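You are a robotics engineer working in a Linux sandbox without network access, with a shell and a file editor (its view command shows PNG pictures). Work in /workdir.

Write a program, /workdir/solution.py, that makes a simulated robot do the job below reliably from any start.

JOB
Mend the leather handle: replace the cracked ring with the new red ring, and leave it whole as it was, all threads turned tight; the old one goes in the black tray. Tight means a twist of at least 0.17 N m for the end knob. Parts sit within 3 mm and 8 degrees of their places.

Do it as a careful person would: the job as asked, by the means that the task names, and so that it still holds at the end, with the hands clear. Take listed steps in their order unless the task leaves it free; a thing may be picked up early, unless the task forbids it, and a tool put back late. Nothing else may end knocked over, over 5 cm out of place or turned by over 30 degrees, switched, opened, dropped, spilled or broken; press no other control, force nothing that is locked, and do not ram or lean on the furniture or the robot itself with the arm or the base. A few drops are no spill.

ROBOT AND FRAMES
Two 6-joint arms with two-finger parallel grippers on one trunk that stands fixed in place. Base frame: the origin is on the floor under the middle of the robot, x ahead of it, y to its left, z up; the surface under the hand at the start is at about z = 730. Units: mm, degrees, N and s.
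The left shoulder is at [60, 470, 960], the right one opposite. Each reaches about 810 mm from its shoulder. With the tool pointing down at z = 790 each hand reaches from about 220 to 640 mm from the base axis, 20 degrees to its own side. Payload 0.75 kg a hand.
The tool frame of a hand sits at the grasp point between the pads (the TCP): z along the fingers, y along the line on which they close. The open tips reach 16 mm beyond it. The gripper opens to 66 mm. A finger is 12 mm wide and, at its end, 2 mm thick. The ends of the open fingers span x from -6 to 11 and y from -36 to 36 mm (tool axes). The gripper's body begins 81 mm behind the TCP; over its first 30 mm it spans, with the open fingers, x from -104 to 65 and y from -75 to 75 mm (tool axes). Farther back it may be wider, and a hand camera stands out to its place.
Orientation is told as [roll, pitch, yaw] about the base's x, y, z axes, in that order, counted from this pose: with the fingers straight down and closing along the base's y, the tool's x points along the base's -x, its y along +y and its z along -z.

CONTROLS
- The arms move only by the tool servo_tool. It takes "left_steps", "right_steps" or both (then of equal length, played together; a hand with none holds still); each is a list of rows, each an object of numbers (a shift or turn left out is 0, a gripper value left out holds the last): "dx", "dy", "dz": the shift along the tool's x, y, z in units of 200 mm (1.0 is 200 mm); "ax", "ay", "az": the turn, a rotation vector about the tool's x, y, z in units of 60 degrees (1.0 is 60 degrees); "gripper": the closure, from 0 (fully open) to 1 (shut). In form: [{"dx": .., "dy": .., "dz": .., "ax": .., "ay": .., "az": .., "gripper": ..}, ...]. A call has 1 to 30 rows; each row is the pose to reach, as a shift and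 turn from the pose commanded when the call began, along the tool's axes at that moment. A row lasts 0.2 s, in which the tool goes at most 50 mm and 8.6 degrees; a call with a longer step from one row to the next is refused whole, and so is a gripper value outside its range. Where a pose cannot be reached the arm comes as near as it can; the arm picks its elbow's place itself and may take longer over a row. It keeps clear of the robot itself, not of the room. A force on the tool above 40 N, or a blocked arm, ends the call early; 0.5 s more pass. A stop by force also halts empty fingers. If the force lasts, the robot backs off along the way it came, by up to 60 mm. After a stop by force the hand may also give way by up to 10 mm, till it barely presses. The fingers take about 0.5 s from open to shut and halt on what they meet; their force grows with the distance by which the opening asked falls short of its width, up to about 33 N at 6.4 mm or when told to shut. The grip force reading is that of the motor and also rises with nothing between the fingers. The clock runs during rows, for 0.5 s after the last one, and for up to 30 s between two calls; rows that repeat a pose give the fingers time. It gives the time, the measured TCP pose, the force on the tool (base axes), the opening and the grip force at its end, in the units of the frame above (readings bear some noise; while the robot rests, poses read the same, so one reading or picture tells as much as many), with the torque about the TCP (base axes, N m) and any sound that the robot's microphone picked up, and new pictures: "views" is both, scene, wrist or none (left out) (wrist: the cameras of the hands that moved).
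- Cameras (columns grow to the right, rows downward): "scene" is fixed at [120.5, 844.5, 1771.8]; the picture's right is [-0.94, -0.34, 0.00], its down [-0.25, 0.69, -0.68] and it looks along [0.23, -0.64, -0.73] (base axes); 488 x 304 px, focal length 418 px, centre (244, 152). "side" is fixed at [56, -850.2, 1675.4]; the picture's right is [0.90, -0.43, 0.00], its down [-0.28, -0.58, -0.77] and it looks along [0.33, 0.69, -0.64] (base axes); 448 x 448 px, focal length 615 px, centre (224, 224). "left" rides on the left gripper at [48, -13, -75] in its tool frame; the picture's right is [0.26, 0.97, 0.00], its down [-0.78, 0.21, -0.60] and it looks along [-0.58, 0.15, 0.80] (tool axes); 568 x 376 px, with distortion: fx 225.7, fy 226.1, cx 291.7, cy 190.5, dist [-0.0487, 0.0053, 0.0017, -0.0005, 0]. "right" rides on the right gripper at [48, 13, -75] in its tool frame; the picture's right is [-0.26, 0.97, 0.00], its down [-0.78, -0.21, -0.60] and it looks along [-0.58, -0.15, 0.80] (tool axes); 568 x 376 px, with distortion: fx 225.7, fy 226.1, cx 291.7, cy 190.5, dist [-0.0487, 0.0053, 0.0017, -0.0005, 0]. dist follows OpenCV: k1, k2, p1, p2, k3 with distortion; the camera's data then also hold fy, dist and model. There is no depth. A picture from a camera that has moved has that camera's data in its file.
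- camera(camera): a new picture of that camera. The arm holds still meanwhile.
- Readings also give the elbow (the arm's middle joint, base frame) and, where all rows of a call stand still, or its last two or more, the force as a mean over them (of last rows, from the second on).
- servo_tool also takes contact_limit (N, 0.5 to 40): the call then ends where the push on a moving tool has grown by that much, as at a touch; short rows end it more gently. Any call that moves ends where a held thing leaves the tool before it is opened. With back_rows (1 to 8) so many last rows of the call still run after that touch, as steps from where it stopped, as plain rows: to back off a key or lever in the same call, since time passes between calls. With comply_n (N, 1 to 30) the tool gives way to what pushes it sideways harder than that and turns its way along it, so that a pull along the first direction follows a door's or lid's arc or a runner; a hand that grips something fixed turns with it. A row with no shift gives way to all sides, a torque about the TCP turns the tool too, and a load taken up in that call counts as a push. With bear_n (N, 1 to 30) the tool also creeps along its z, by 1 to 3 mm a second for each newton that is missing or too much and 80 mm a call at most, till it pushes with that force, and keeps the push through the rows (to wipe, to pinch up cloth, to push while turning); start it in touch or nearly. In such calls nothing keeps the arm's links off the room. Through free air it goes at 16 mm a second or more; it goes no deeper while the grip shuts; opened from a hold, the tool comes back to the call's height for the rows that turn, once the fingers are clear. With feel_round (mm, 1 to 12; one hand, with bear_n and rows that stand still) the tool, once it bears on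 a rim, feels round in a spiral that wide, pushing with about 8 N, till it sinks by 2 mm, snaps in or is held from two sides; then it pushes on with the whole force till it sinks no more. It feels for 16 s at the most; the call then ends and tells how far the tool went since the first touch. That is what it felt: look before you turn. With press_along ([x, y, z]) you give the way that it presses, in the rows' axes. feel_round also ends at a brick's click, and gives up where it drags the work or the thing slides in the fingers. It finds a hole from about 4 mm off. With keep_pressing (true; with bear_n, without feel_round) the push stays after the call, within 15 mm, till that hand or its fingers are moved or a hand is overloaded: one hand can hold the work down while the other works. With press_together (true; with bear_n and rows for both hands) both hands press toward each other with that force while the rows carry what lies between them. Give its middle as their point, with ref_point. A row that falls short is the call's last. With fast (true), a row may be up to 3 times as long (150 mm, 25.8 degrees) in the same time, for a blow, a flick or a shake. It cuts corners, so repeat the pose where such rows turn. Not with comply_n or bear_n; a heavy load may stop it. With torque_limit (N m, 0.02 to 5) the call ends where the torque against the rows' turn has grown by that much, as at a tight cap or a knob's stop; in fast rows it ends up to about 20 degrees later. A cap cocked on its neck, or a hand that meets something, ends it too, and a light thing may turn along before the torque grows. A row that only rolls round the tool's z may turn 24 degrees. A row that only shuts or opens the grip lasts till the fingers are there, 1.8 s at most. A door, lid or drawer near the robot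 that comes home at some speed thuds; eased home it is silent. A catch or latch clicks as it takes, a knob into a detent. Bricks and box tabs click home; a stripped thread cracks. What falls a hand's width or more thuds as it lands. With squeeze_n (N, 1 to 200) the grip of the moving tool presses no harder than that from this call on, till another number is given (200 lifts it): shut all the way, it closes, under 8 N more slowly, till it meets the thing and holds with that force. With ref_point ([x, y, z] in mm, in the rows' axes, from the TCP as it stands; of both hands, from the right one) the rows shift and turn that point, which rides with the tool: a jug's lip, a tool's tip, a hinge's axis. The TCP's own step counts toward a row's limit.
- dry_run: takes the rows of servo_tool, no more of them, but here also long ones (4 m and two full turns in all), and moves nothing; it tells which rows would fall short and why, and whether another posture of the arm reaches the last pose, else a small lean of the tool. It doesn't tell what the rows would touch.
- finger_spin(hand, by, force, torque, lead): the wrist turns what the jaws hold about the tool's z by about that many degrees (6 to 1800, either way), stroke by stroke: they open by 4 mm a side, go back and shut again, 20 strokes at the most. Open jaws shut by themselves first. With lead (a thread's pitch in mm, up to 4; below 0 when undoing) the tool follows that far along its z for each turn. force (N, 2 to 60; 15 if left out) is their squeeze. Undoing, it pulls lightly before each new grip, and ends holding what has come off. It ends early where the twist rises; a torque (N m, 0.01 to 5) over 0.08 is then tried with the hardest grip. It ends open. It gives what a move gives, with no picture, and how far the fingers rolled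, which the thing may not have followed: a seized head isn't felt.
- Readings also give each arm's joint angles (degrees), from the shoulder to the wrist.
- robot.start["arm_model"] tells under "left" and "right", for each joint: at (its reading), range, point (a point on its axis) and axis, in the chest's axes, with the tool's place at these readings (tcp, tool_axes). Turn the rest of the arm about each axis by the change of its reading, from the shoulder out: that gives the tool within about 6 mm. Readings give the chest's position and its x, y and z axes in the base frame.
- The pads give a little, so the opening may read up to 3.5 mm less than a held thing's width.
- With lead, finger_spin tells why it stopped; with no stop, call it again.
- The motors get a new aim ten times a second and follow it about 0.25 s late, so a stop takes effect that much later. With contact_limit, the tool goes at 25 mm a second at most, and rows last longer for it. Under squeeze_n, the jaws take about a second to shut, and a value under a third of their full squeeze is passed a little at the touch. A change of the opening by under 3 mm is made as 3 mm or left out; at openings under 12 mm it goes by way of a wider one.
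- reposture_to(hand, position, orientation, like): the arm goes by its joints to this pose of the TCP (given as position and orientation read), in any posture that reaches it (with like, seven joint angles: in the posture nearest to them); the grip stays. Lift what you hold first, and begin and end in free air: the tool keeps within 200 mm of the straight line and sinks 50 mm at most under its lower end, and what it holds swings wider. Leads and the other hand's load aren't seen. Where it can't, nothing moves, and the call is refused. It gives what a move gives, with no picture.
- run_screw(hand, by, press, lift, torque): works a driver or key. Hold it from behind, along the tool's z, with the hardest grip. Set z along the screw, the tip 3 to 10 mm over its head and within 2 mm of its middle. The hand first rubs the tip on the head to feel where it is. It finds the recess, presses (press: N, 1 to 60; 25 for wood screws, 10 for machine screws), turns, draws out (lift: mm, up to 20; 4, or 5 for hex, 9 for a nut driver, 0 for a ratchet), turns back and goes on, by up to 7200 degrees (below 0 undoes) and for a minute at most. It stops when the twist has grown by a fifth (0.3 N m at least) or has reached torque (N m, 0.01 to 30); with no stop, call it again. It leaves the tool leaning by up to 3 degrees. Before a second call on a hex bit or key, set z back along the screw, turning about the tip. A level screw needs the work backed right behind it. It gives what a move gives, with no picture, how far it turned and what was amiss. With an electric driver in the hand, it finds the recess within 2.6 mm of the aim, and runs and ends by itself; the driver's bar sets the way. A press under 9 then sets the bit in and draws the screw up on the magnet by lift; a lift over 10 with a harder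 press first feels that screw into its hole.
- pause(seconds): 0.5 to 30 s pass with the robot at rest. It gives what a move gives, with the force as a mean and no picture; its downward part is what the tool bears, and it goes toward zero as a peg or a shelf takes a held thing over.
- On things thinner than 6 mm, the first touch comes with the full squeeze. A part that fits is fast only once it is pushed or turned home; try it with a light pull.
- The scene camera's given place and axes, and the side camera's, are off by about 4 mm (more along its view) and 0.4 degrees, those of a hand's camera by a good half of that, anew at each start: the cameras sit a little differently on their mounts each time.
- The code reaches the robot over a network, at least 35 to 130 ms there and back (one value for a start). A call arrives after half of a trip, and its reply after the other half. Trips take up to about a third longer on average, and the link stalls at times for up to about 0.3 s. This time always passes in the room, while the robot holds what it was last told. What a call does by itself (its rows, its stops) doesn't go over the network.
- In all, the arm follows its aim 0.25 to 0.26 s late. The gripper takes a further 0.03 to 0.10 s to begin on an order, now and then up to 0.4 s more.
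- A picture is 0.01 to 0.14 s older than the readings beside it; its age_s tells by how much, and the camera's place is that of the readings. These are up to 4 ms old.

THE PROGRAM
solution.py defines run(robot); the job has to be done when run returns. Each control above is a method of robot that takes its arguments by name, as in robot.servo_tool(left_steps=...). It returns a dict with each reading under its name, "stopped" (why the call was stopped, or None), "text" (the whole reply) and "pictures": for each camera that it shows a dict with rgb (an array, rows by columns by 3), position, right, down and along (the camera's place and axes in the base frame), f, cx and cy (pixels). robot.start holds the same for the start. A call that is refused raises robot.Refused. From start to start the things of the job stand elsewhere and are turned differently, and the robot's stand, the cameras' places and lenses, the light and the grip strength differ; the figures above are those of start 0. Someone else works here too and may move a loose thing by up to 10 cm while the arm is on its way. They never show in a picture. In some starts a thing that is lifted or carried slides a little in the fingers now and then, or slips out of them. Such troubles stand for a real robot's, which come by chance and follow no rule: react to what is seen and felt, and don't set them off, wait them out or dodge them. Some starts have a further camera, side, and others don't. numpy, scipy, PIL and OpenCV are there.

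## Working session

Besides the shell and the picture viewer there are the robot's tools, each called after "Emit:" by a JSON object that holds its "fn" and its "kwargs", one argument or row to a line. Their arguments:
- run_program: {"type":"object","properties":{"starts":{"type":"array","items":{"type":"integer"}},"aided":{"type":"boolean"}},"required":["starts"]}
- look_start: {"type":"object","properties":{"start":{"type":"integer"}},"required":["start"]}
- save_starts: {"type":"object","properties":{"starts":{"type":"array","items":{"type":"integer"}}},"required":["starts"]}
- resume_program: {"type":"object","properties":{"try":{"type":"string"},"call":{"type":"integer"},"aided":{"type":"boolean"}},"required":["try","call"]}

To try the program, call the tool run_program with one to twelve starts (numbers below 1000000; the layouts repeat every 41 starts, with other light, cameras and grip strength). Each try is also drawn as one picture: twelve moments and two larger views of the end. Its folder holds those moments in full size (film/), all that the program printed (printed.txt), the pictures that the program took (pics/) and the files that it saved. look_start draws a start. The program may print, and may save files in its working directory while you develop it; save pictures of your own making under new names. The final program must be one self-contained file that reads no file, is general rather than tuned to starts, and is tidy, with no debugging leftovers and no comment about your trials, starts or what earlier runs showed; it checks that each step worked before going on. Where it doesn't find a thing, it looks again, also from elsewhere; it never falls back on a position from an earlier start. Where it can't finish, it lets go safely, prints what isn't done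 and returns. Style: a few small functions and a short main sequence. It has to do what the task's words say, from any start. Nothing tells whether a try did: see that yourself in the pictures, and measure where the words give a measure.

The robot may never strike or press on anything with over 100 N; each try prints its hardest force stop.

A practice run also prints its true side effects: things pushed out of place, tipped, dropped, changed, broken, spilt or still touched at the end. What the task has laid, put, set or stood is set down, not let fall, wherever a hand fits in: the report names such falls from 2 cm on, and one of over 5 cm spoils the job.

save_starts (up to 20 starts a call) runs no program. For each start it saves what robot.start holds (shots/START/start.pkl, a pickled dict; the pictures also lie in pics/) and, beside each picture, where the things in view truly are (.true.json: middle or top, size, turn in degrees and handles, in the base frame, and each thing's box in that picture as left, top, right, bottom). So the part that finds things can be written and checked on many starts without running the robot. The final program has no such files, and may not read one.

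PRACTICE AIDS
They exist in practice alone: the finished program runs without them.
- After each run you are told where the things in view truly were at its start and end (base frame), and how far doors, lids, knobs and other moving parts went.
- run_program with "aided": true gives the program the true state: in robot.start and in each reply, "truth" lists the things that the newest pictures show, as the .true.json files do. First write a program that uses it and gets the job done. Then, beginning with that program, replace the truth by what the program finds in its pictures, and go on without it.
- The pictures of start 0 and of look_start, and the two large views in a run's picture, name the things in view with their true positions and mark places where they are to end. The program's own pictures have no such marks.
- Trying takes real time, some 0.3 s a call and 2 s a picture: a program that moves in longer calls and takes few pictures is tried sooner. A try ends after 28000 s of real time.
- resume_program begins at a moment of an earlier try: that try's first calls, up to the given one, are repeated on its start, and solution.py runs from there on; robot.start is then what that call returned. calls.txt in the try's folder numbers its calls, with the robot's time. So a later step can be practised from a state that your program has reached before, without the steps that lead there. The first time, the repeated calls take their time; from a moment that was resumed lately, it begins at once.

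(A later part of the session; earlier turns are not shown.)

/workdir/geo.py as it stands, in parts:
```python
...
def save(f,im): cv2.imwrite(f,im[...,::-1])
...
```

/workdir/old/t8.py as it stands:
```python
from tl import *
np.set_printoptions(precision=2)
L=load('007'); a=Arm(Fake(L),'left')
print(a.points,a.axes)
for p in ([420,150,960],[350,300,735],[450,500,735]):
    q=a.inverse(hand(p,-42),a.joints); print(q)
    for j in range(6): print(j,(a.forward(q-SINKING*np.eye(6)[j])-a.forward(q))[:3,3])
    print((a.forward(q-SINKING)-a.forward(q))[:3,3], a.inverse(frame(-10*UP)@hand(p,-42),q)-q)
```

Emit:
{"fn": "run_program", "kwargs": {
  "starts": [40,200,201,202,203,205,206,207,208,209,210,211]
}}

```text
start 40: the program ran to its end; ended at 1173 s after 614 calls; force stops 0; side effects: none; picture: runs/025_start40/film.png
truly, at the start (base frame, mm): handle vice middle [501.0, 122.0, 825.0], turned -102.0 degrees; brown ring middle [500.0, 122.0, 801.0], turned -102.0 degrees; cream ring middle [500.0, 122.0, 815.0], turned -102.0 degrees; red ring middle [419.0, 405.0, 741.0], turned -72.0 degrees; cream ring middle [500.0, 122.0, 843.0], turned -102.0 degrees; green ring middle [500.0, 122.0, 857.0], turned -102.0 degrees; cream ring middle [500.0, 122.0, 871.0], turned -102.0 degrees; brown ring middle [500.0, 122.0, 885.0], turned -102.0 degrees; ferrule middle [500.0, 122.0, 897.0], turned -102.0 degrees; strap lug middle [498.0, 112.0, 906.0], turned -102.0 degrees; end knob middle [500.0, 122.0, 921.0], turned -102.0 degrees; cracked ring middle [500.0, 122.0, 829.0], turned -102.0 degrees; black tray top [499.0, -196.0, 734.0], turned -106.0 degrees; spares tray middle [419.0, 405.0, 737.0], turned -72.0 degrees; black tray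 middle [499.0, -196.0, 737.0], turned -106.0 degrees
truly, at the end (base frame, mm): handle vice middle [500.0, 123.0, 825.0], turned -102.0 degrees; brown ring middle [499.0, 123.0, 801.0], turned -102.0 degrees; cream ring middle [499.0, 123.0, 815.0], turned -102.0 degrees; red ring middle [499.0, 123.0, 829.0], turned -61.0 degrees; cream ring middle [499.0, 123.0, 843.0], turned -123.0 degrees; green ring middle [499.0, 123.0, 857.0], turned -106.0 degrees; cream ring middle [499.0, 123.0, 871.0], turned -104.0 degrees; brown ring middle [500.0, 123.0, 885.0], turned -107.0 degrees; ferrule middle [499.0, 123.0, 897.0], turned -52.0 degrees; strap lug middle [497.0, 113.0, 906.0], turned -105.0 degrees; end knob middle [499.0, 123.0, 921.0], turned -110.0 degrees; cracked ring middle [505.0, -197.0, 741.0], turned -75.0 degrees; black tray top [499.0, -196.0, 734.0], turned -106.0 degrees; spares tray middle [419.0, 405.0, 737.0], turned -72.0 degrees
The handle is mended.

start 200: the program ran to its end; ended at 1035 s after 496 calls; force stops 0; side effects: none; picture: runs/025_start200/film.png
truly, at the start (base frame, mm): handle vice middle [436.0, 120.0, 825.0], turned -95.0 degrees; brown ring middle [435.0, 120.0, 801.0], turned -95.0 degrees; cream ring middle [435.0, 120.0, 815.0], turned -95.0 degrees; red ring middle [430.0, 414.0, 741.0], turned -79.0 degrees; cream ring middle [435.0, 120.0, 843.0], turned -95.0 degrees; green ring middle [435.0, 120.0, 857.0], turned -95.0 degrees; cream ring middle [435.0, 120.0, 871.0], turned -95.0 degrees; brown ring middle [435.0, 120.0, 885.0], turned -95.0 degrees; ferrule middle [435.0, 120.0, 897.0], turned -95.0 degrees; strap lug middle [434.0, 110.0, 906.0], turned -95.0 degrees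; end knob middle [435.0, 120.0, 921.0], turned -95.0 degrees; cracked ring middle [435.0, 120.0, 829.0], turned -95.0 degrees; black tray top [429.0, -186.0, 734.0], turned -102.0 degrees; black tray middle [429.0, -186.0, 737.0], turned -102.0 degrees; spares tray middle [430.0, 414.0, 737.0], turned -79.0 degrees
truly, at the end (base frame, mm): handle vice middle [436.0, 120.0, 825.0], turned -94.0 degrees; brown ring middle [435.0, 121.0, 801.0], turned -94.0 degrees; cream ring middle [435.0, 121.0, 815.0], turned -94.0 degrees; red ring middle [434.0, 121.0, 829.0], turned -114.0 degrees; cream ring middle [434.0, 121.0, 843.0], turned -95.0 degrees; green ring middle [434.0, 121.0, 857.0], turned -90.0 degrees; cream ring middle [434.0, 120.0, 871.0], turned -76.0 degrees; brown ring middle [434.0, 121.0, 885.0], turned -96.0 degrees; ferrule middle [434.0, 120.0, 897.0], turned -94.0 degrees; strap lug middle [434.0, 110.0, 906.0], turned -93.0 degrees; end knob middle [435.0, 121.0, 921.0], turned 159.0 degrees; cracked ring middle [439.0, -186.0, 741.0], turned -156.0 degrees; black tray top [429.0, -186.0, 734.0], turned -102.0 degrees; spares tray middle [430.0, 414.0, 737.0], turned -79.0 degrees
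The handle is mended.

start 201: the program ran to its end; ended at 1049 s after 508 calls; force stops 0; side effects: none; picture: runs/025_start201/film.png
truly, at the start (base frame, mm): handle vice middle [403.0, 70.0, 825.0], turned -92.0 degrees; brown ring middle [402.0, 70.0, 801.0], turned -92.0 degrees; cream ring middle [402.0, 70.0, 815.0], turned -92.0 degrees; red ring middle [310.0, 328.0, 741.0], turned -77.0 degrees; cream ring middle [402.0, 70.0, 843.0], turned -92.0 degrees; green ring middle [402.0, 70.0, 857.0], turned -92.0 degrees; cream ring middle [402.0, 70.0, 871.0], turned -92.0 degrees; brown ring middle [402.0, 70.0, 885.0], turned -92.0 degrees; ferrule middle [402.0, 70.0, 897.0], turned -92.0 degrees; strap lug middle [402.0, 59.0, 906.0], turned -92.0 degrees; end knob middle [402.0, 70.0, 921.0], turned -92.0 degrees; cracked ring middle [402.0, 70.0, 829.0], turned -92.0 degrees; black tray top [393.0, -244.0, 734.0], turned -83.0 degrees; black tray middle [393.0, -244.0, 737.0], turned -83.0 degrees; spares tray middle [310.0, 328.0, 737.0], turned -77.0 degrees
truly, at the end (base frame, mm): handle vice middle [403.0, 70.0, 825.0], turned -92.0 degrees; brown ring middle [402.0, 70.0, 801.0], turned -92.0 degrees; cream ring middle [402.0, 70.0, 815.0], turned -92.0 degrees; red ring middle [402.0, 70.0, 829.0], turned -36.0 degrees; cream ring middle [402.0, 70.0, 843.0], turned -91.0 degrees; green ring middle [402.0, 71.0, 857.0], turned -90.0 degrees; cream ring middle [402.0, 71.0, 871.0], turned -61.0 degrees; brown ring middle [402.0, 71.0, 885.0], turned -153.0 degrees; ferrule middle [402.0, 71.0, 897.0], turned -91.0 degrees; strap lug middle [401.0, 60.0, 906.0], turned -92.0 degrees; end knob middle [402.0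, 70.0, 921.0], turned -8.0 degrees; cracked ring middle [395.0, -247.0, 741.0], turned 157.0 degrees; black tray top [393.0, -244.0, 734.0], turned -83.0 degrees; spares tray middle [310.0, 328.0, 737.0], turned -77.0 degrees; black tray middle [393.0, -244.0, 737.0], turned -83.0 degrees
The handle is mended.

start 202: the program ran to its end; ended at 1063 s after 495 calls; force stops 0; side effects: none; picture: runs/025_start202/film.png
truly, at the start (base frame, mm): handle vice middle [398.0, 120.0, 825.0], turned -77.0 degrees; brown ring middle [397.0, 120.0, 801.0], turned -77.0 degrees; cream ring middle [397.0, 120.0, 815.0], turned -77.0 degrees; red ring middle [383.0, 385.0, 741.0], turned -89.0 degrees; cream ring middle [397.0, 120.0, 843.0], turned -77.0 degrees; green ring middle [397.0, 120.0, 857.0], turned -77.0 degrees; cream ring middle [397.0, 120.0, 871.0], turned -77.0 degrees; brown ring middle [397.0, 120.0, 885.0], turned -77.0 degrees; ferrule middle [397.0, 120.0, 897.0], turned -77.0 degrees; strap lug middle [399.0, 110.0, 906.0], turned -77.0 degrees; end knob middle [397.0, 120.0, 921.0], turned -77.0 degrees; cracked ring middle [397.0, 120.0, 829.0], turned -77.0 degrees; black tray top [380.0, -193.0, 734.0], turned -87.0 degrees; spares tray middle [383.0, 385.0, 737.0], turned -89.0 degrees; black tray middle [380.0, -193.0, 737.0], turned -87.0 degrees; leaflet middle [655.0, 11.0, 863.0], turned -93.0 degrees
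truly, at the end (base frame, mm): handle vice middle [397.0, 120.0, 825.0], turned -77.0 degrees; brown ring middle [396.0, 120.0, 801.0], turned -80.0 degrees; cream ring middle [395.0, 120.0, 815.0], turned -80.0 degrees; red ring middle [395.0, 120.0, 829.0], turned -123.0 degrees; cream ring middle [395.0, 120.0, 843.0], turned -82.0 degrees; green ring middle [395.0, 120.0, 857.0], turned -81.0 degrees; cream ring middle [395.0, 120.0, 871.0], turned -69.0 degrees; brown ring middle [395.0, 120.0, 885.0], turned -57.0 degrees; ferrule middle [395.0, 120.0, 897.0], turned -49.0 degrees; strap lug middle [398.0, 110.0, 906.0], turned -76.0 degrees; end knob middle [396.0, 120.0, 921.0], turned 44.0 degrees; cracked ring middle [389.0, -184.0, 741.0], turned -42.0 degrees; black tray top [380.0, -193.0, 734.0], turned -87.0 degrees; spares tray middle [383.0, 385.0, 737.0], turned -89.0 degrees
The handle is mended.

start 203: the program ran to its end; ended at 1206 s after 561 calls; force stops 0; side effects: none; picture: runs/025_start203/film.png
truly, at the start (base frame, mm): handle vice middle [449.0, 123.0, 825.0], turned -94.0 degrees; brown ring middle [448.0, 123.0, 801.0], turned -94.0 degrees; cream ring middle [448.0, 123.0, 815.0], turned -94.0 degrees; red ring middle [415.0, 390.0, 741.0], turned -68.0 degrees; cream ring middle [448.0, 123.0, 843.0], turned -94.0 degrees; green ring middle [448.0, 123.0, 857.0], turned -94.0 degrees; cream ring middle [448.0, 123.0, 871.0], turned -94.0 degrees; brown ring middle [448.0, 123.0, 885.0], turned -94.0 degrees; ferrule middle [448.0, 123.0, 897.0], turned -94.0 degrees; strap lug middle [447.0, 112.0, 906.0], turned -94.0 degrees; end knob middle [448.0, 123.0, 921.0], turned -94.0 degrees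; cracked ring middle [448.0, 123.0, 829.0], turned -94.0 degrees; black tray top [424.0, -191.0, 734.0], turned -103.0 degrees; black tray middle [424.0, -191.0, 737.0], turned -103.0 degrees
truly, at the end (base frame, mm): handle vice middle [449.0, 123.0, 825.0], turned -94.0 degrees; brown ring middle [448.0, 123.0, 801.0], turned -94.0 degrees; cream ring middle [448.0, 123.0, 815.0], turned -94.0 degrees; red ring middle [447.0, 123.0, 829.0], turned -96.0 degrees; cream ring middle [448.0, 124.0, 843.0], turned -89.0 degrees; green ring middle [448.0, 123.0, 857.0], turned -92.0 degrees; cream ring middle [448.0, 123.0, 871.0], turned -143.0 degrees; brown ring middle [448.0, 123.0, 885.0], turned -91.0 degrees; ferrule middle [448.0, 123.0, 897.0], turned 67.0 degrees; strap lug middle [447.0, 113.0, 906.0], turned -94.0 degrees; end knob middle [448.0, 123.0, 921.0], turned 159.0 degrees; cracked ring middle [434.0, -188.0, 741.0], turned 120.0 degrees; black tray top [424.0, -191.0, 734.0], turned -103.0 degrees; spares tray middle [415.0, 390.0, 737.0], turned -68.0 degrees
The handle is mended.

start 205: the program ran to its end; ended at 1401 s after 718 calls; force stops 0; side effects: none; picture: runs/025_start205/film.png
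truly, at the start (base frame, mm): handle vice middle [486.0, 67.0, 825.0], turned -98.0 degrees; brown ring middle [485.0, 67.0, 801.0], turned -98.0 degrees; cream ring middle [485.0, 67.0, 815.0], turned -98.0 degrees; red ring middle [439.0, 333.0, 741.0], turned -68.0 degrees; cream ring middle [485.0, 67.0, 843.0], turned -98.0 degrees; green ring middle [485.0, 67.0, 857.0], turned -98.0 degrees; cream ring middle [485.0, 67.0, 871.0], turned -98.0 degrees; brown ring middle [485.0, 67.0, 885.0], turned -98.0 degrees; ferrule middle [485.0, 67.0, 897.0], turned -98.0 degrees; strap lug middle [483.0, 57.0, 906.0], turned -98.0 degrees; end knob middle [485.0, 67.0, 921.0], turned -98.0 degrees; cracked ring middle [485.0, 67.0, 829.0], turned -98.0 degrees; black tray top [471.0, -238.0, 734.0], turned -87.0 degrees; spares tray middle [439.0, 333.0, 737.0], turned -68.0 degrees; black tray middle [471.0, -238.0, 737.0], turned -87.0 degrees
truly, at the end (base frame, mm): handle vice middle [484.0, 67.0, 825.0], turned -99.0 degrees; brown ring middle [483.0, 67.0, 801.0], turned -99.0 degrees; cream ring middle [483.0, 66.0, 815.0], turned -99.0 degrees; red ring middle [483.0, 66.0, 829.0], turned -62.0 degrees; cream ring middle [483.0, 67.0, 843.0], turned -150.0 degrees; green ring middle [483.0, 67.0, 857.0], turned -44.0 degrees; cream ring middle [483.0, 67.0, 871.0], turned -105.0 degrees; brown ring middle [483.0, 67.0, 885.0], turned -44.0 degrees; ferrule middle [483.0, 67.0, 897.0], turned -41.0 degrees; strap lug middle [482.0, 57.0, 906.0], turned -100.0 degrees; end knob middle [483.0, 67.0, 921.0], turned -160.0 degrees; cracked ring middle [481.0, -228.0, 741.0], turned -37.0 degrees; black tray top [471.0, -238.0, 734.0], turned -87.0 degrees
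take off the upper cream ring: a part slipped out of the fingers
put on the lug: the lug has shifted in the fingers
screw on the knob: a part slipped out of the fingers
The handle is mended.

start 206: the program ran to its end; ended at 1111 s after 535 calls; force stops 0; side effects: none; picture: runs/025_start206/film.png
truly, at the start (base frame, mm): handle vice middle [374.0, 63.0, 825.0], turned -96.0 degrees; brown ring middle [373.0, 63.0, 801.0], turned -96.0 degrees; cream ring middle [373.0, 63.0, 815.0], turned -96.0 degrees; red ring middle [342.0, 348.0, 741.0], turned -77.0 degrees; cream ring middle [373.0, 63.0, 843.0], turned -96.0 degrees; green ring middle [373.0, 63.0, 857.0], turned -96.0 degrees; cream ring middle [373.0, 63.0, 871.0], turned -96.0 degrees; brown ring middle [373.0, 63.0, 885.0], turned -96.0 degrees; ferrule middle [373.0, 63.0, 897.0], turned -96.0 degrees; strap lug middle [372.0, 52.0, 906.0], turned -96.0 degrees; end knob middle [373.0, 63.0, 921.0], turned -96.0 degrees; cracked ring middle [373.0, 63.0, 829.0], turned -96.0 degrees; black tray top [420.0, -240.0, 734.0], turned -101.0 degrees; black tray middle [420.0, -240.0, 737.0], turned -101.0 degrees; spares tray middle [342.0, 348.0, 737.0], turned -77.0 degrees
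truly, at the end (base frame, mm): handle vice middle [373.0, 62.0, 825.0], turned -97.0 degrees; brown ring middle [372.0, 62.0, 801.0], turned -97.0 degrees; cream ring middle [372.0, 62.0, 815.0], turned -97.0 degrees; red ring middle [371.0, 62.0, 829.0], turned -104.0 degrees; cream ring middle [371.0, 62.0, 843.0], turned 70.0 degrees; green ring middle [371.0, 62.0, 857.0], turned -96.0 degrees; cream ring middle [372.0, 62.0, 871.0], turned -165.0 degrees; brown ring middle [371.0, 62.0, 885.0], turned -95.0 degrees; ferrule middle [371.0, 62.0, 897.0], turned -56.0 degrees; strap lug middle [371.0, 51.0, 906.0], turned -95.0 degrees; end knob middle [372.0, 62.0, 921.0], turned 148.0 degrees; cracked ring middle [428.0, -240.0, 741.0], turned -96.0 degrees; black tray top [420.0, -240.0, 734.0], turned -101.0 degrees; spares tray middle [342.0, 348.0, 737.0], turned -77.0 degrees
The handle is mended.

start 207: the program ran to its end; ended at 1187 s after 596 calls; force stops 0; side effects: none; picture: runs/025_start207/film.png
truly, at the start (base frame, mm): handle vice middle [505.0, 116.0, 825.0], turned -101.0 degrees; brown ring middle [504.0, 116.0, 801.0], turned -101.0 degrees; cream ring middle [504.0, 116.0, 815.0], turned -101.0 degrees; red ring middle [469.0, 394.0, 741.0], turned -100.0 degrees; cream ring middle [504.0, 116.0, 843.0], turned -101.0 degrees; green ring middle [504.0, 116.0, 857.0], turned -101.0 degrees; cream ring middle [504.0, 116.0, 871.0], turned -101.0 degrees; brown ring middle [504.0, 116.0, 885.0], turned -101.0 degrees; ferrule middle [504.0, 116.0, 897.0], turned -101.0 degrees; strap lug middle [502.0, 106.0, 906.0], turned -101.0 degrees; end knob middle [504.0, 116.0, 921.0], turned -101.0 degrees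; cracked ring middle [504.0, 116.0, 829.0], turned -101.0 degrees; black tray top [468.0, -189.0, 734.0], turned -90.0 degrees; spares tray middle [469.0, 394.0, 737.0], turned -100.0 degrees; black tray middle [468.0, -189.0, 737.0], turned -90.0 degrees
truly, at the end (base frame, mm): handle vice middle [504.0, 117.0, 825.0], turned -101.0 degrees; brown ring middle [504.0, 117.0, 801.0], turned -101.0 degrees; cream ring middle [503.0, 117.0, 815.0], turned -101.0 degrees; red ring middle [504.0, 117.0, 829.0], turned -105.0 degrees; cream ring middle [504.0, 117.0, 843.0], turned -12.0 degrees; green ring middle [504.0, 117.0, 857.0], turned -55.0 degrees; cream ring middle [504.0, 117.0, 871.0], turned -77.0 degrees; brown ring middle [504.0, 117.0, 885.0], turned -103.0 degrees; ferrule middle [504.0, 117.0, 897.0], turned -23.0 degrees; strap lug middle [502.0, 107.0, 906.0], turned -101.0 degrees; end knob middle [504.0, 117.0, 921.0], turned -130.0 degrees; cracked ring middle [480.0, -183.0, 741.0], turned -130.0 degrees; black tray top [468.0, -189.0, 734.0], turned -90.0 degrees
The handle is mended.

start 208: the program ran to its end; ended at 1045 s after 482 calls; force stops 0; side effects: none; picture: runs/025_start208/film.png
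truly, at the start (base frame, mm): handle vice middle [400.0, 218.0, 825.0], turned -108.0 degrees; brown ring middle [399.0, 218.0, 801.0], turned -108.0 degrees; cream ring middle [399.0, 218.0, 815.0], turned -108.0 degrees; red ring middle [309.0, 498.0, 741.0], turned -92.0 degrees; cream ring middle [399.0, 218.0, 843.0], turned -108.0 degrees; green ring middle [399.0, 218.0, 857.0], turned -108.0 degrees; cream ring middle [399.0, 218.0, 871.0], turned -108.0 degrees; brown ring middle [399.0, 218.0, 885.0], turned -108.0 degrees; ferrule middle [399.0, 218.0, 897.0], turned -108.0 degrees; strap lug middle [396.0, 208.0, 906.0], turned -108.0 degrees; end knob middle [399.0, 218.0, 921.0], turned -108.0 degrees; cracked ring middle [399.0, 218.0, 829.0], turned -108.0 degrees; black tray top [372.0, -81.0, 734.0], turned -92.0 degrees
truly, at the end (base frame, mm): handle vice middle [399.0, 218.0, 825.0], turned -108.0 degrees; brown ring middle [399.0, 218.0, 801.0], turned -108.0 degrees; cream ring middle [399.0, 218.0, 815.0], turned -108.0 degrees; red ring middle [398.0, 218.0, 829.0], turned -127.0 degrees; cream ring middle [398.0, 218.0, 843.0], turned -37.0 degrees; green ring middle [398.0, 219.0, 857.0], turned -18.0 degrees; cream ring middle [398.0, 219.0, 871.0], turned -168.0 degrees; brown ring middle [399.0, 218.0, 885.0], turned -76.0 degrees; ferrule middle [399.0, 218.0, 897.0], turned -78.0 degrees; strap lug middle [395.0, 208.0, 906.0], turned -108.0 degrees; end knob middle [399.0, 218.0, 921.0], turned 159.0 degrees; cracked ring middle [377.0, -77.0, 741.0], turned -89.0 degrees; black tray top [372.0, -81.0, 734.0], turned -92.0 degrees; spares tray middle [309.0, 498.0, 737.0], turned -92.0 degrees
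The handle is mended.

start 209: the program ran to its end; ended at 1292 s after 564 calls; force stops 0; side effects: none; picture: runs/025_start209/film.png
truly, at the start (base frame, mm): handle vice middle [428.0, 228.0, 825.0], turned -84.0 degrees; brown ring middle [427.0, 228.0, 801.0], turned -84.0 degrees; cream ring middle [427.0, 228.0, 815.0], turned -84.0 degrees; red ring middle [365.0, 487.0, 741.0], turned -82.0 degrees; cream ring middle [427.0, 228.0, 843.0], turned -84.0 degrees; green ring middle [427.0, 228.0, 857.0], turned -84.0 degrees; cream ring middle [427.0, 228.0, 871.0], turned -84.0 degrees; brown ring middle [427.0, 228.0, 885.0], turned -84.0 degrees; ferrule middle [427.0, 228.0, 897.0], turned -84.0 degrees; strap lug middle [428.0, 218.0, 906.0], turned -84.0 degrees; end knob middle [427.0, 228.0, 921.0], turned -84.0 degrees; cracked ring middle [427.0, 228.0, 829.0], turned -84.0 degrees; black tray top [431.0, -85.0, 734.0], turned -91.0 degrees; black tray middle [431.0, -85.0, 737.0], turned -91.0 degrees; spares tray middle [365.0, 487.0, 737.0], turned -82.0 degrees
truly, at the end (base frame, mm): handle vice middle [427.0, 228.0, 825.0], turned -84.0 degrees; brown ring middle [426.0, 228.0, 801.0], turned -84.0 degrees; cream ring middle [426.0, 228.0, 815.0], turned -84.0 degrees; red ring middle [425.0, 228.0, 829.0], turned -117.0 degrees; cream ring middle [425.0, 228.0, 843.0], turned -71.0 degrees; green ring middle [425.0, 228.0, 857.0], turned -41.0 degrees; cream ring middle [425.0, 228.0, 871.0], turned -133.0 degrees; brown ring middle [425.0, 228.0, 885.0], turned -83.0 degrees; ferrule middle [425.0, 228.0, 897.0], turned -25.0 degrees; strap lug middle [426.0, 218.0, 906.0], turned -83.0 degrees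; end knob middle [426.0, 228.0, 921.0], turned 165.0 degrees; cracked ring middle [442.0, -78.0, 741.0], turned -72.0 degrees; black tray top [433.0, -85.0, 734.0], turned -91.0 degrees; spares tray middle [365.0, 487.0, 737.0], turned -82.0 degrees
put on the upper cream ring: a part slipped out of the fingers
The handle is mended.

start 210: the program ran to its end; ended at 1208 s after 650 calls; force stops 0; side effects: none; picture: runs/025_start210/film.png
truly, at the start (base frame, mm): handle vice middle [432.0, 18.0, 825.0], turned -87.0 degrees; brown ring middle [431.0, 18.0, 801.0], turned -87.0 degrees; cream ring middle [431.0, 18.0, 815.0], turned -87.0 degrees; red ring middle [373.0, 303.0, 741.0], turned -66.0 degrees; cream ring middle [431.0, 18.0, 843.0], turned -87.0 degrees; green ring middle [431.0, 18.0, 857.0], turned -87.0 degrees; cream ring middle [431.0, 18.0, 871.0], turned -87.0 degrees; brown ring middle [431.0, 18.0, 885.0], turned -87.0 degrees; ferrule middle [431.0, 18.0, 897.0], turned -87.0 degrees; strap lug middle [431.0, 8.0, 906.0], turned -87.0 degrees; end knob middle [431.0, 18.0, 921.0], turned -87.0 degrees; cracked ring middle [431.0, 18.0, 829.0], turned -87.0 degrees; black tray top [437.0, -288.0, 734.0], turned -77.0 degrees; spares tray middle [373.0, 303.0, 737.0], turned -66.0 degrees; black tray middle [437.0, -288.0, 737.0], turned -77.0 degrees
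truly, at the end (base frame, mm): handle vice middle [429.0, 18.0, 825.0], turned -88.0 degrees; brown ring middle [428.0, 18.0, 801.0], turned -88.0 degrees; cream ring middle [428.0, 18.0, 815.0], turned -88.0 degrees; red ring middle [428.0, 18.0, 829.0], turned -51.0 degrees; cream ring middle [428.0, 19.0, 843.0], turned -87.0 degrees; green ring middle [428.0, 18.0, 857.0], turned -87.0 degrees; cream ring middle [428.0, 19.0, 871.0], turned -87.0 degrees; brown ring middle [428.0, 19.0, 885.0], turned -98.0 degrees; ferrule middle [428.0, 19.0, 897.0], turned -40.0 degrees; strap lug middle [429.0, 8.0, 906.0], turned -86.0 degrees; end knob middle [428.0, 18.0, 921.0], turned -107.0 degrees; cracked ring middle [445.0, -286.0, 741.0], turned -86.0 degrees; black tray top [437.0, -288.0, 734.0], turned -77.0 degrees
The handle is mended.

start 211: the program ran to its end; ended at 1027 s after 497 calls; force stops 0; side effects: none; picture: runs/025_start211/film.png
truly, at the start (base frame, mm): handle vice middle [388.0, 224.0, 825.0], turned -90.0 degrees; brown ring middle [387.0, 224.0, 801.0], turned -90.0 degrees; cream ring middle [387.0, 224.0, 815.0], turned -90.0 degrees; red ring middle [312.0, 486.0, 741.0], turned -81.0 degrees; cream ring middle [387.0, 224.0, 843.0], turned -90.0 degrees; green ring middle [387.0, 224.0, 857.0], turned -90.0 degrees; cream ring middle [387.0, 224.0, 871.0], turned -90.0 degrees; brown ring middle [387.0, 224.0, 885.0], turned -90.0 degrees; ferrule middle [387.0, 224.0, 897.0], turned -90.0 degrees; strap lug middle [387.0, 213.0, 906.0], turned -90.0 degrees; end knob middle [387.0, 224.0, 921.0], turned -90.0 degrees; cracked ring middle [387.0, 224.0, 829.0], turned -90.0 degrees; black tray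 top [401.0, -98.0, 734.0], turned -77.0 degrees; spares tray middle [312.0, 486.0, 737.0], turned -81.0 degrees
truly, at the end (base frame, mm): handle vice middle [388.0, 224.0, 825.0], turned -90.0 degrees; brown ring middle [387.0, 224.0, 801.0], turned -90.0 degrees; cream ring middle [387.0, 224.0, 815.0], turned -90.0 degrees; red ring middle [386.0, 224.0, 829.0], turned -120.0 degrees; cream ring middle [386.0, 224.0, 843.0], turned -72.0 degrees; green ring middle [386.0, 225.0, 857.0], turned -90.0 degrees; cream ring middle [386.0, 225.0, 871.0], turned 71.0 degrees; brown ring middle [386.0, 225.0, 885.0], turned -91.0 degrees; ferrule middle [386.0, 225.0, 897.0], turned -33.0 degrees; strap lug middle [387.0, 214.0, 906.0], turned -87.0 degrees; end knob middle [387.0, 224.0, 921.0], turned 179.0 degrees; cracked ring middle [405.0, -93.0, 741.0], turned -75.0 degrees; black tray top [401.0, -98.0, 734.0], turned -77.0 degrees; spares tray middle [312.0, 486.0, 737.0], turned -81.0 degrees
The handle is mended.
```

View /workdir/runs/025_start40/film.png

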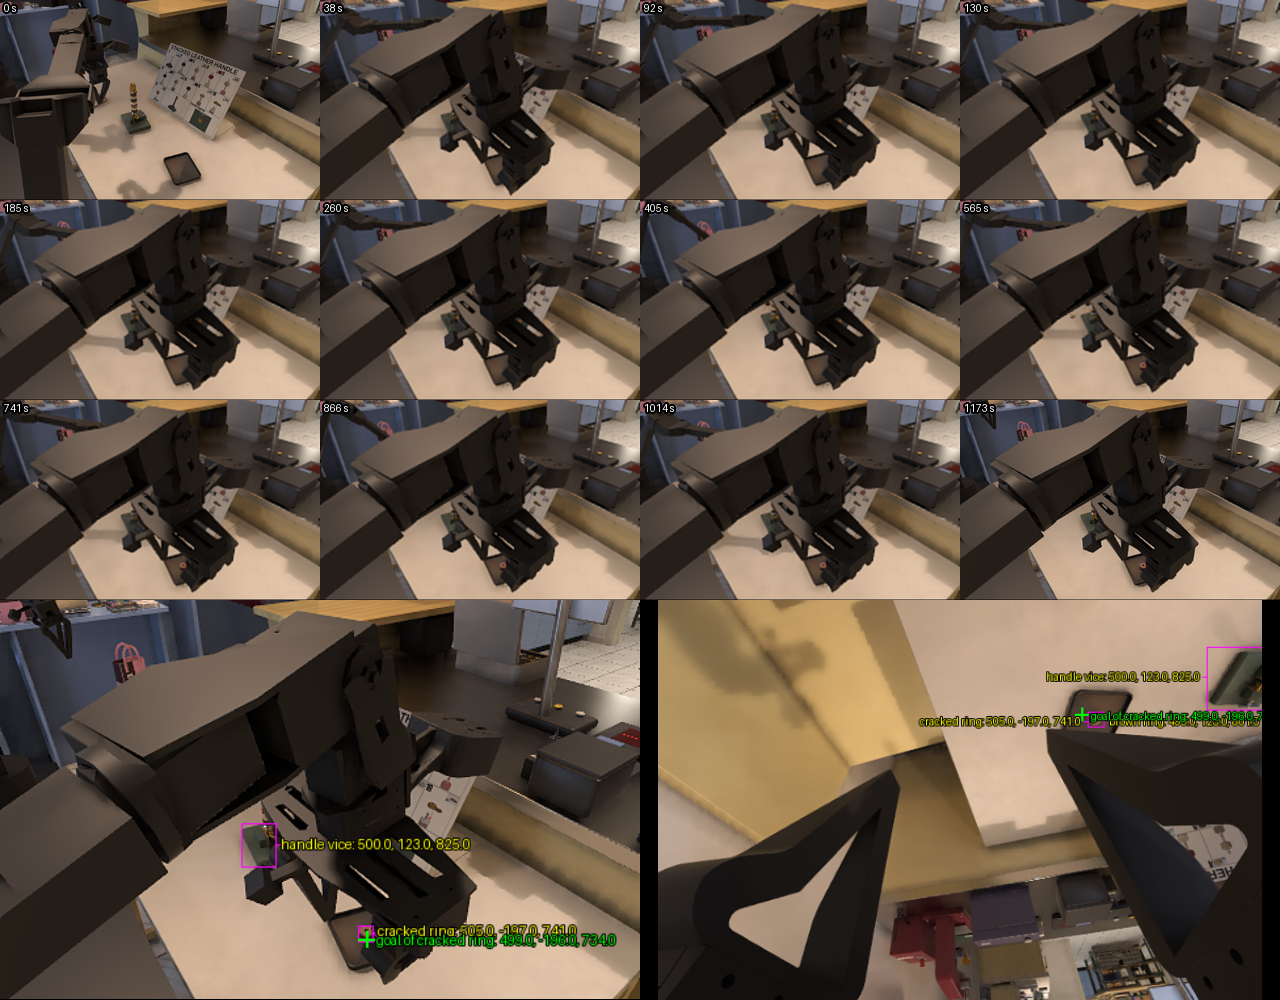

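View /workdir/runs/025_start205/film.png

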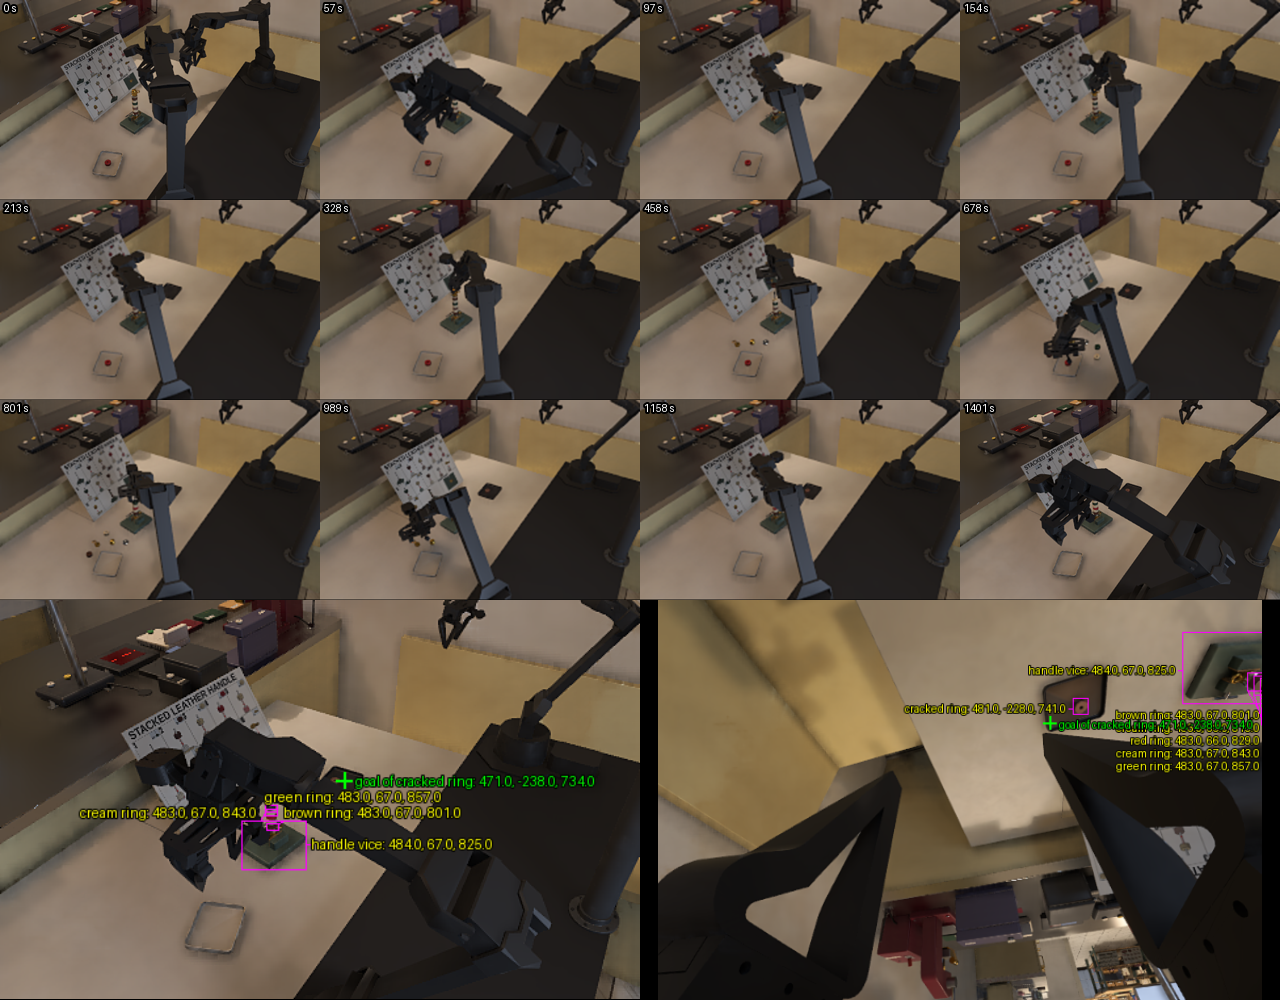

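```bash
cd /workdir && ls runs/025_start40 && ls runs/025_start40/film && tail -25 runs/025_start40/calls.txt | cut -c1-300; cat t8.py
```

```text
calls.txt
film
film.png
pics
printed.txt
solution.py
00_0s.png
01_38s.png
02_92s.png
03_130s.png
04_185s.png
05_260s.png
06_405s.png
07_565s.png
08_741s.png
09_866s.png
10_1014s.png
11_1173s.png
590 1135.1 s servo_tool
591 1136.0 s servo_tool
592 1139.8 s servo_tool
593 1139.8 s camera
594 1144.8 s servo_tool
595 1146.7 s servo_tool
596 1148.3 s servo_tool
597 1149.2 s servo_tool
598 1150.6 s servo_tool
599 1151.7 s servo_tool
600 1152.9 s servo_tool
601 1154.0 s servo_tool
602 1155.0 s servo_tool
603 1156.1 s servo_tool
604 1157.3 s servo_tool
605 1158.2 s servo_tool
606 1159.2 s servo_tool
607 1160.2 s servo_tool
608 1161.1 s servo_tool
609 1162.1 s servo_tool
610 1163.0 s servo_tool
611 1165.0 s servo_tool
612 1165.0 s camera
613 1172.6 s servo_tool
614 1173.4 s servo_tool
import re,sys,glob
for run in sys.argv[1:]:
    t=open(f'runs/{run}/notes.txt').read()
    if 'STEP screw_on' not in t: continue
    t=t[t.index('STEP screw_on'):]; out=[]; big=[]
    for l in t.split('\n'):
        w=l.split()
        if len(w)>3 and w[1]=='wind':
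            if int(w[2])<-20 and not out: big.append(float(w[4]))
            else: out.append((f'({w[3]})' if not out or out[-1][0]=='L' or int(w[2])>0 else '')+str(round(float(w[4])*100)))
        if len(w)>3 and w[1:3]==['lug','yaw']: out.append('L'+w[4])
        if len(w)>3 and w[1]=='clasp' and out and w[2]=='knob' and out[-1][0]!='L': out.append('|')
    print(run[4:],'ref',re.search(r'lug yaw \S+ (\S+)',open(f'runs/{run}/notes.txt').read())[1],'idle',min(big),sorted(big)[len(big)//2],max(big),*out[:70])
```

```bash
cd /workdir && cp solution.py final_025.py && cmp solution.py runs/025_start40/solution.py && cat > e.py <<'P'
import glob,os
from PIL import Image,ImageDraw
runs=sorted(glob.glob('runs/025_*'),key=lambda r:int(r.split('start')[1]))
W,H=426,282
im=Image.new('RGB',(W*4,H*3))
for i,r in enumerate(runs):
    ps=sorted(glob.glob(r+'/pics/*left.png')+glob.glob(r+'/pics/*left.jpg'))
    calls=[l.split() for l in open(r+'/calls.txt')]
    last=[c for c in calls if c[-1]=='camera'][-1]
    print(r,len(ps),os.path.basename(ps[-1]),last, [ (c[0],c[1]) for c in calls[-8:]])
    p=Image.open(ps[-1]).convert('RGB').resize((W,H)); ImageDraw.Draw(p).text((4,4),r[9:],fill='yellow'); im.paste(p,(i%4*W,i//4*H))
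im.save('/tmp/last.png')
P
python3 e.py
```

```text
runs/025_start40 53 669_left.png ['612', '1165.0', 's', 'camera'] [('607', '1160.2'), ('608', '1161.1'), ('609', '1162.1'), ('610', '1163.0'), ('611', '1165.0'), ('612', '1165.0'), ('613', '1172.6'), ('614', '1173.4')]
runs/025_start200 49 548_left.png ['495', '1027.1', 's', 'camera'] [('489', '1021.0'), ('490', '1022.0'), ('491', '1023.0'), ('492', '1023.9'), ('493', '1024.9'), ('494', '1027.0'), ('495', '1027.1'), ('496', '1034.8')]
runs/025_start201 46 561_left.png ['506', '1040.1', 's', 'camera'] [('501', '1033.8'), ('502', '1034.8'), ('503', '1035.8'), ('504', '1036.8'), ('505', '1040.0'), ('506', '1040.1'), ('507', '1047.8'), ('508', '1048.8')]
runs/025_start202 51 548_left.png ['494', '1055.3', 's', 'camera'] [('488', '1049.4'), ('489', '1050.3'), ('490', '1051.3'), ('491', '1052.3'), ('492', '1053.3'), ('493', '1055.2'), ('494', '1055.3'), ('495', '1062.7')]
runs/025_start203 57 616_left.png ['560', '1197.9', 's', 'camera'] [('554', '1191.1'), ('555', '1192.2'), ('556', '1193.2'), ('557', '1194.3'), ('558', '1195.3'), ('559', '1197.8'), ('560', '1197.9'), ('561', '1205.6')]
runs/025_start205 64 778_left.png ['716', '1392.3', 's', 'camera'] [('711', '1386.2'), ('712', '1387.3'), ('713', '1388.3'), ('714', '1389.4'), ('715', '1392.2'), ('716', '1392.3'), ('717', '1400.0'), ('718', '1401.4')]
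runs/025_start206 48 588_left.png ['533', '1102.3', 's', 'camera'] [('528', '1097.5'), ('529', '1098.5'), ('530', '1099.4'), ('531', '1100.3'), ('532', '1102.3'), ('533', '1102.3'), ('534', '1109.9'), ('535', '1110.7')]
runs/025_start207 53 650_left.png ['594', '1179.0', 's', 'camera'] [('589', '1172.9'), ('590', '1173.9'), ('591', '1174.9'), ('592', '1175.9'), ('593', '1178.9'), ('594', '1179.0'), ('595', '1186.5'), ('596', '1187.3')]
runs/025_start208 51 534_left.png ['481', '1038.8', 's', 'camera'] [('475', '1032.6'), ('476', '1033.6'), ('477', '1034.6'), ('478', '1035.6'), ('479', '1036.6'), ('480', '1038.7'), ('481', '1038.8'), ('482', '1045.4')]
runs/025_start209 64 621_left.png ['563', '1285.8', 's', 'camera'] [('557', '1279.1'), ('558', '1280.1'), ('559', '1281.2'), ('560', '1282.2'), ('561', '1283.7'), ('562', '1285.7'), ('563', '1285.8'), ('564', '1292.4')]
runs/025_start210 49 705_left.png ['648', '1199.0', 's', 'camera'] [('643', '1193.0'), ('644', '1194.0'), ('645', '1195.0'), ('646', '1196.0'), ('647', '1198.9'), ('648', '1199.0'), ('649', '1206.5'), ('650', '1208.0')]
runs/025_start211 49 549_left.png ['496', '1020.2', 's', 'camera'] [('490', '1012.9'), ('491', '1013.9'), ('492', '1014.9'), ('493', '1016.0'), ('494', '1017.0'), ('495', '1020.1'), ('496', '1020.2'), ('497', '1026.8')]
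```

View /tmp/last.png

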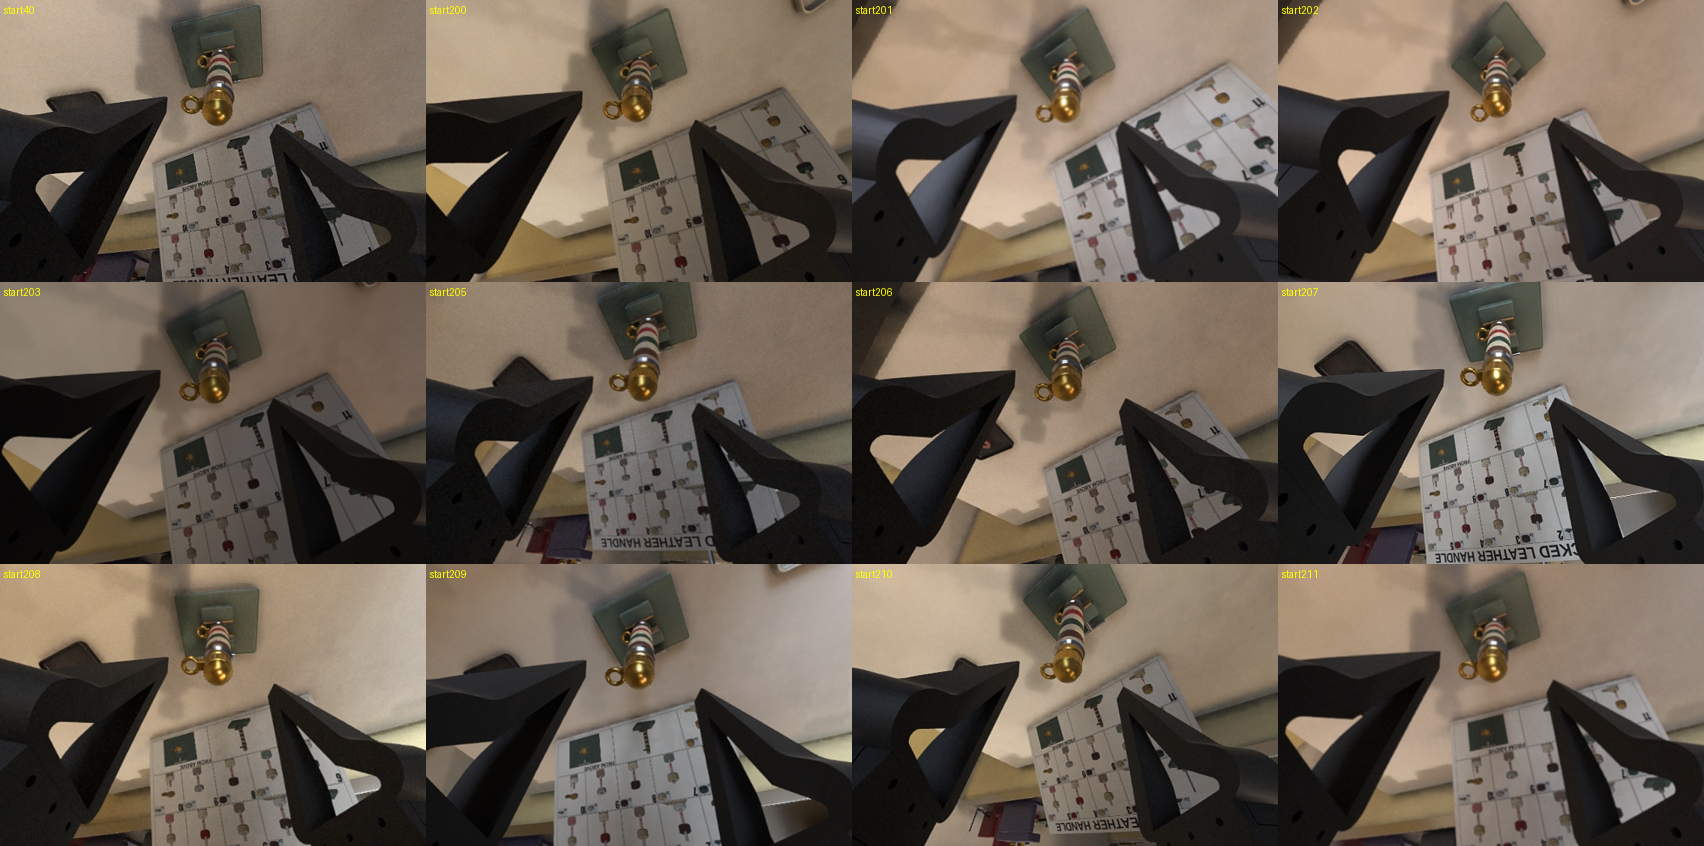

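```bash
cd /workdir && cat > probe.py <<'P'
import numpy as np
from scipy.spatial.transform import Rotation

def twist(r):
    z = Rotation.from_euler("xyz", r["left_orientation"], degrees=True).as_matrix()[:, 2]
    return round(float(np.array(r["left_ft_torque"]) @ z / z[2]), 2)

def run(robot):
    print("width", robot.start["left_width"], "twist at the last stroke", twist(robot.start))
    print("held", [twist(robot.pause(seconds=0.5)) for _ in range(4)])
    robot.servo_tool(left_steps=[{"gripper": 0.3}] * 3)
    print("same turn, empty", [twist(robot.servo_tool(left_steps=[{"az": 0.03}, {"az": 0.067}])) for _ in range(8)])
P
cp probe.py solution.py
cat > e.py <<'P'
import glob,os,sys
from PIL import Image,ImageDraw
for s in (205,209):
    ps=sorted(glob.glob(f'runs/025_start{s}/pics/*left.png'))
    print(s,[os.path.basename(p)[:3] for p in ps])
P
python3 e.py
```

```text
205 ['000', '005', '008', '010', '013', '015', '018', '020', '023', '025', '028', '030', '246', '250', '263', '277', '293', '302', '319', '334', '349', '366', '397', '399', '403', '414', '417', '421', '439', '441', '445', '460', '463', '466', '486', '488', '491', '503', '506', '510', '527', '530', '534', '536', '544', '547', '551', '554', '563', '565', '569', '573', '584', '587', '593', '600', '604', '606', '608', '610', '612', '616', '760', '778']
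209 ['000', '004', '007', '009', '012', '014', '017', '019', '022', '024', '027', '029', '135', '138', '151', '166', '179', '193', '206', '220', '234', '271', '273', '277', '290', '292', '295', '310', '313', '316', '332', '334', '340', '351', '353', '355', '357', '360', '364', '370', '374', '385', '388', '391', '401', '405', '407', '410', '433', '435', '439', '456', '458', '461', '473', '475', '478', '503', '505', '509', '588', '590', '597', '621']
```

Emit:
{"fn": "resume_program", "kwargs": {
  "try": "025_start40",
  "call": 609
}}

```text
start 40: the program ran to its end; ended at 1176 s after 13 calls; force stops 0; side effects: none; picture: runs/026_start40/film.png
truly, at the start (base frame, mm): handle vice middle [501.0, 122.0, 825.0], turned -102.0 degrees; brown ring middle [500.0, 122.0, 801.0], turned -102.0 degrees; cream ring middle [500.0, 122.0, 815.0], turned -102.0 degrees; red ring middle [419.0, 405.0, 741.0], turned -72.0 degrees; cream ring middle [500.0, 122.0, 843.0], turned -102.0 degrees; green ring middle [500.0, 122.0, 857.0], turned -102.0 degrees; cream ring middle [500.0, 122.0, 871.0], turned -102.0 degrees; brown ring middle [500.0, 122.0, 885.0], turned -102.0 degrees; ferrule middle [500.0, 122.0, 897.0], turned -102.0 degrees; strap lug middle [498.0, 112.0, 906.0], turned -102.0 degrees; end knob middle [500.0, 122.0, 921.0], turned -102.0 degrees; cracked ring middle [500.0, 122.0, 829.0], turned -102.0 degrees; black tray top [499.0, -196.0, 734.0], turned -106.0 degrees; spares tray middle [419.0, 405.0, 737.0], turned -72.0 degrees; black tray middle [499.0, -196.0, 737.0], turned -106.0 degrees
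truly, at the end (base frame, mm): handle vice middle [500.0, 123.0, 825.0], turned -102.0 degrees; brown ring middle [499.0, 123.0, 801.0], turned -102.0 degrees; cream ring middle [499.0, 123.0, 815.0], turned -102.0 degrees; red ring middle [499.0, 123.0, 829.0], turned -61.0 degrees; cream ring middle [499.0, 123.0, 843.0], turned -123.0 degrees; green ring middle [499.0, 123.0, 857.0], turned -106.0 degrees; cream ring middle [499.0, 123.0, 871.0], turned -104.0 degrees; brown ring middle [499.0, 123.0, 885.0], turned -107.0 degrees; ferrule middle [499.0, 123.0, 897.0], turned -52.0 degrees; strap lug middle [497.0, 113.0, 906.0], turned -105.0 degrees; end knob middle [499.0, 123.0, 921.0], turned -111.0 degrees; cracked ring middle [505.0, -197.0, 741.0], turned -75.0 degrees; black tray top [499.0, -196.0, 734.0], turned -106.0 degrees; leaflet middle [769.0, 55.0, 863.0], turned -86.0 degrees; spares tray middle [419.0, 405.0, 737.0], turned -72.0 degrees; black tray middle [499.0, -196.0, 737.0], turned -106.0 degrees
width 21.2 twist at the last stroke 0.3
held [0.26, 0.21, 0.14, 0.17]
same turn, empty [0.02, 0.09, 0.01, 0.02, 0.01, 0.02, 0.05, 0.06]
```

Emit:
{"fn": "resume_program", "kwargs": {
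  "try": "025_start200",
  "call": 492
}}

```text
start 200: the program ran to its end; ended at 1038 s after 13 calls; force stops 0; side effects: none; picture: runs/027_start200/film.png
truly, at the start (base frame, mm): handle vice middle [436.0, 120.0, 825.0], turned -95.0 degrees; brown ring middle [435.0, 120.0, 801.0], turned -95.0 degrees; cream ring middle [435.0, 120.0, 815.0], turned -95.0 degrees; red ring middle [430.0, 414.0, 741.0], turned -79.0 degrees; cream ring middle [435.0, 120.0, 843.0], turned -95.0 degrees; green ring middle [435.0, 120.0, 857.0], turned -95.0 degrees; cream ring middle [435.0, 120.0, 871.0], turned -95.0 degrees; brown ring middle [435.0, 120.0, 885.0], turned -95.0 degrees; ferrule middle [435.0, 120.0, 897.0], turned -95.0 degrees; strap lug middle [434.0, 110.0, 906.0], turned -95.0 degrees; end knob middle [435.0, 120.0, 921.0], turned -95.0 degrees; cracked ring middle [435.0, 120.0, 829.0], turned -95.0 degrees; black tray top [429.0, -186.0, 734.0], turned -102.0 degrees; black tray middle [429.0, -186.0, 737.0], turned -102.0 degrees; spares tray middle [430.0, 414.0, 737.0], turned -79.0 degrees
truly, at the end (base frame, mm): handle vice middle [436.0, 120.0, 825.0], turned -94.0 degrees; brown ring middle [435.0, 121.0, 801.0], turned -94.0 degrees; cream ring middle [435.0, 121.0, 815.0], turned -94.0 degrees; red ring middle [434.0, 121.0, 829.0], turned -114.0 degrees; cream ring middle [434.0, 121.0, 843.0], turned -95.0 degrees; green ring middle [434.0, 121.0, 857.0], turned -90.0 degrees; cream ring middle [434.0, 120.0, 871.0], turned -76.0 degrees; brown ring middle [434.0, 121.0, 885.0], turned -96.0 degrees; ferrule middle [434.0, 120.0, 897.0], turned -95.0 degrees; strap lug middle [434.0, 110.0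, 906.0], turned -93.0 degrees; end knob middle [435.0, 121.0, 921.0], turned 159.0 degrees; cracked ring middle [439.0, -186.0, 741.0], turned -156.0 degrees; black tray top [429.0, -186.0, 734.0], turned -102.0 degrees; leaflet middle [698.0, 128.0, 863.0], turned -90.0 degrees; spares tray middle [430.0, 414.0, 737.0], turned -79.0 degrees; black tray middle [429.0, -186.0, 737.0], turned -102.0 degrees
width 21.4 twist at the last stroke 0.37
held [0.3, 0.25, 0.27, 0.18]
same turn, empty [0.01, 0.04, 0.06, 0.04, 0.02, 0.01, 0.03, 0.05]
```

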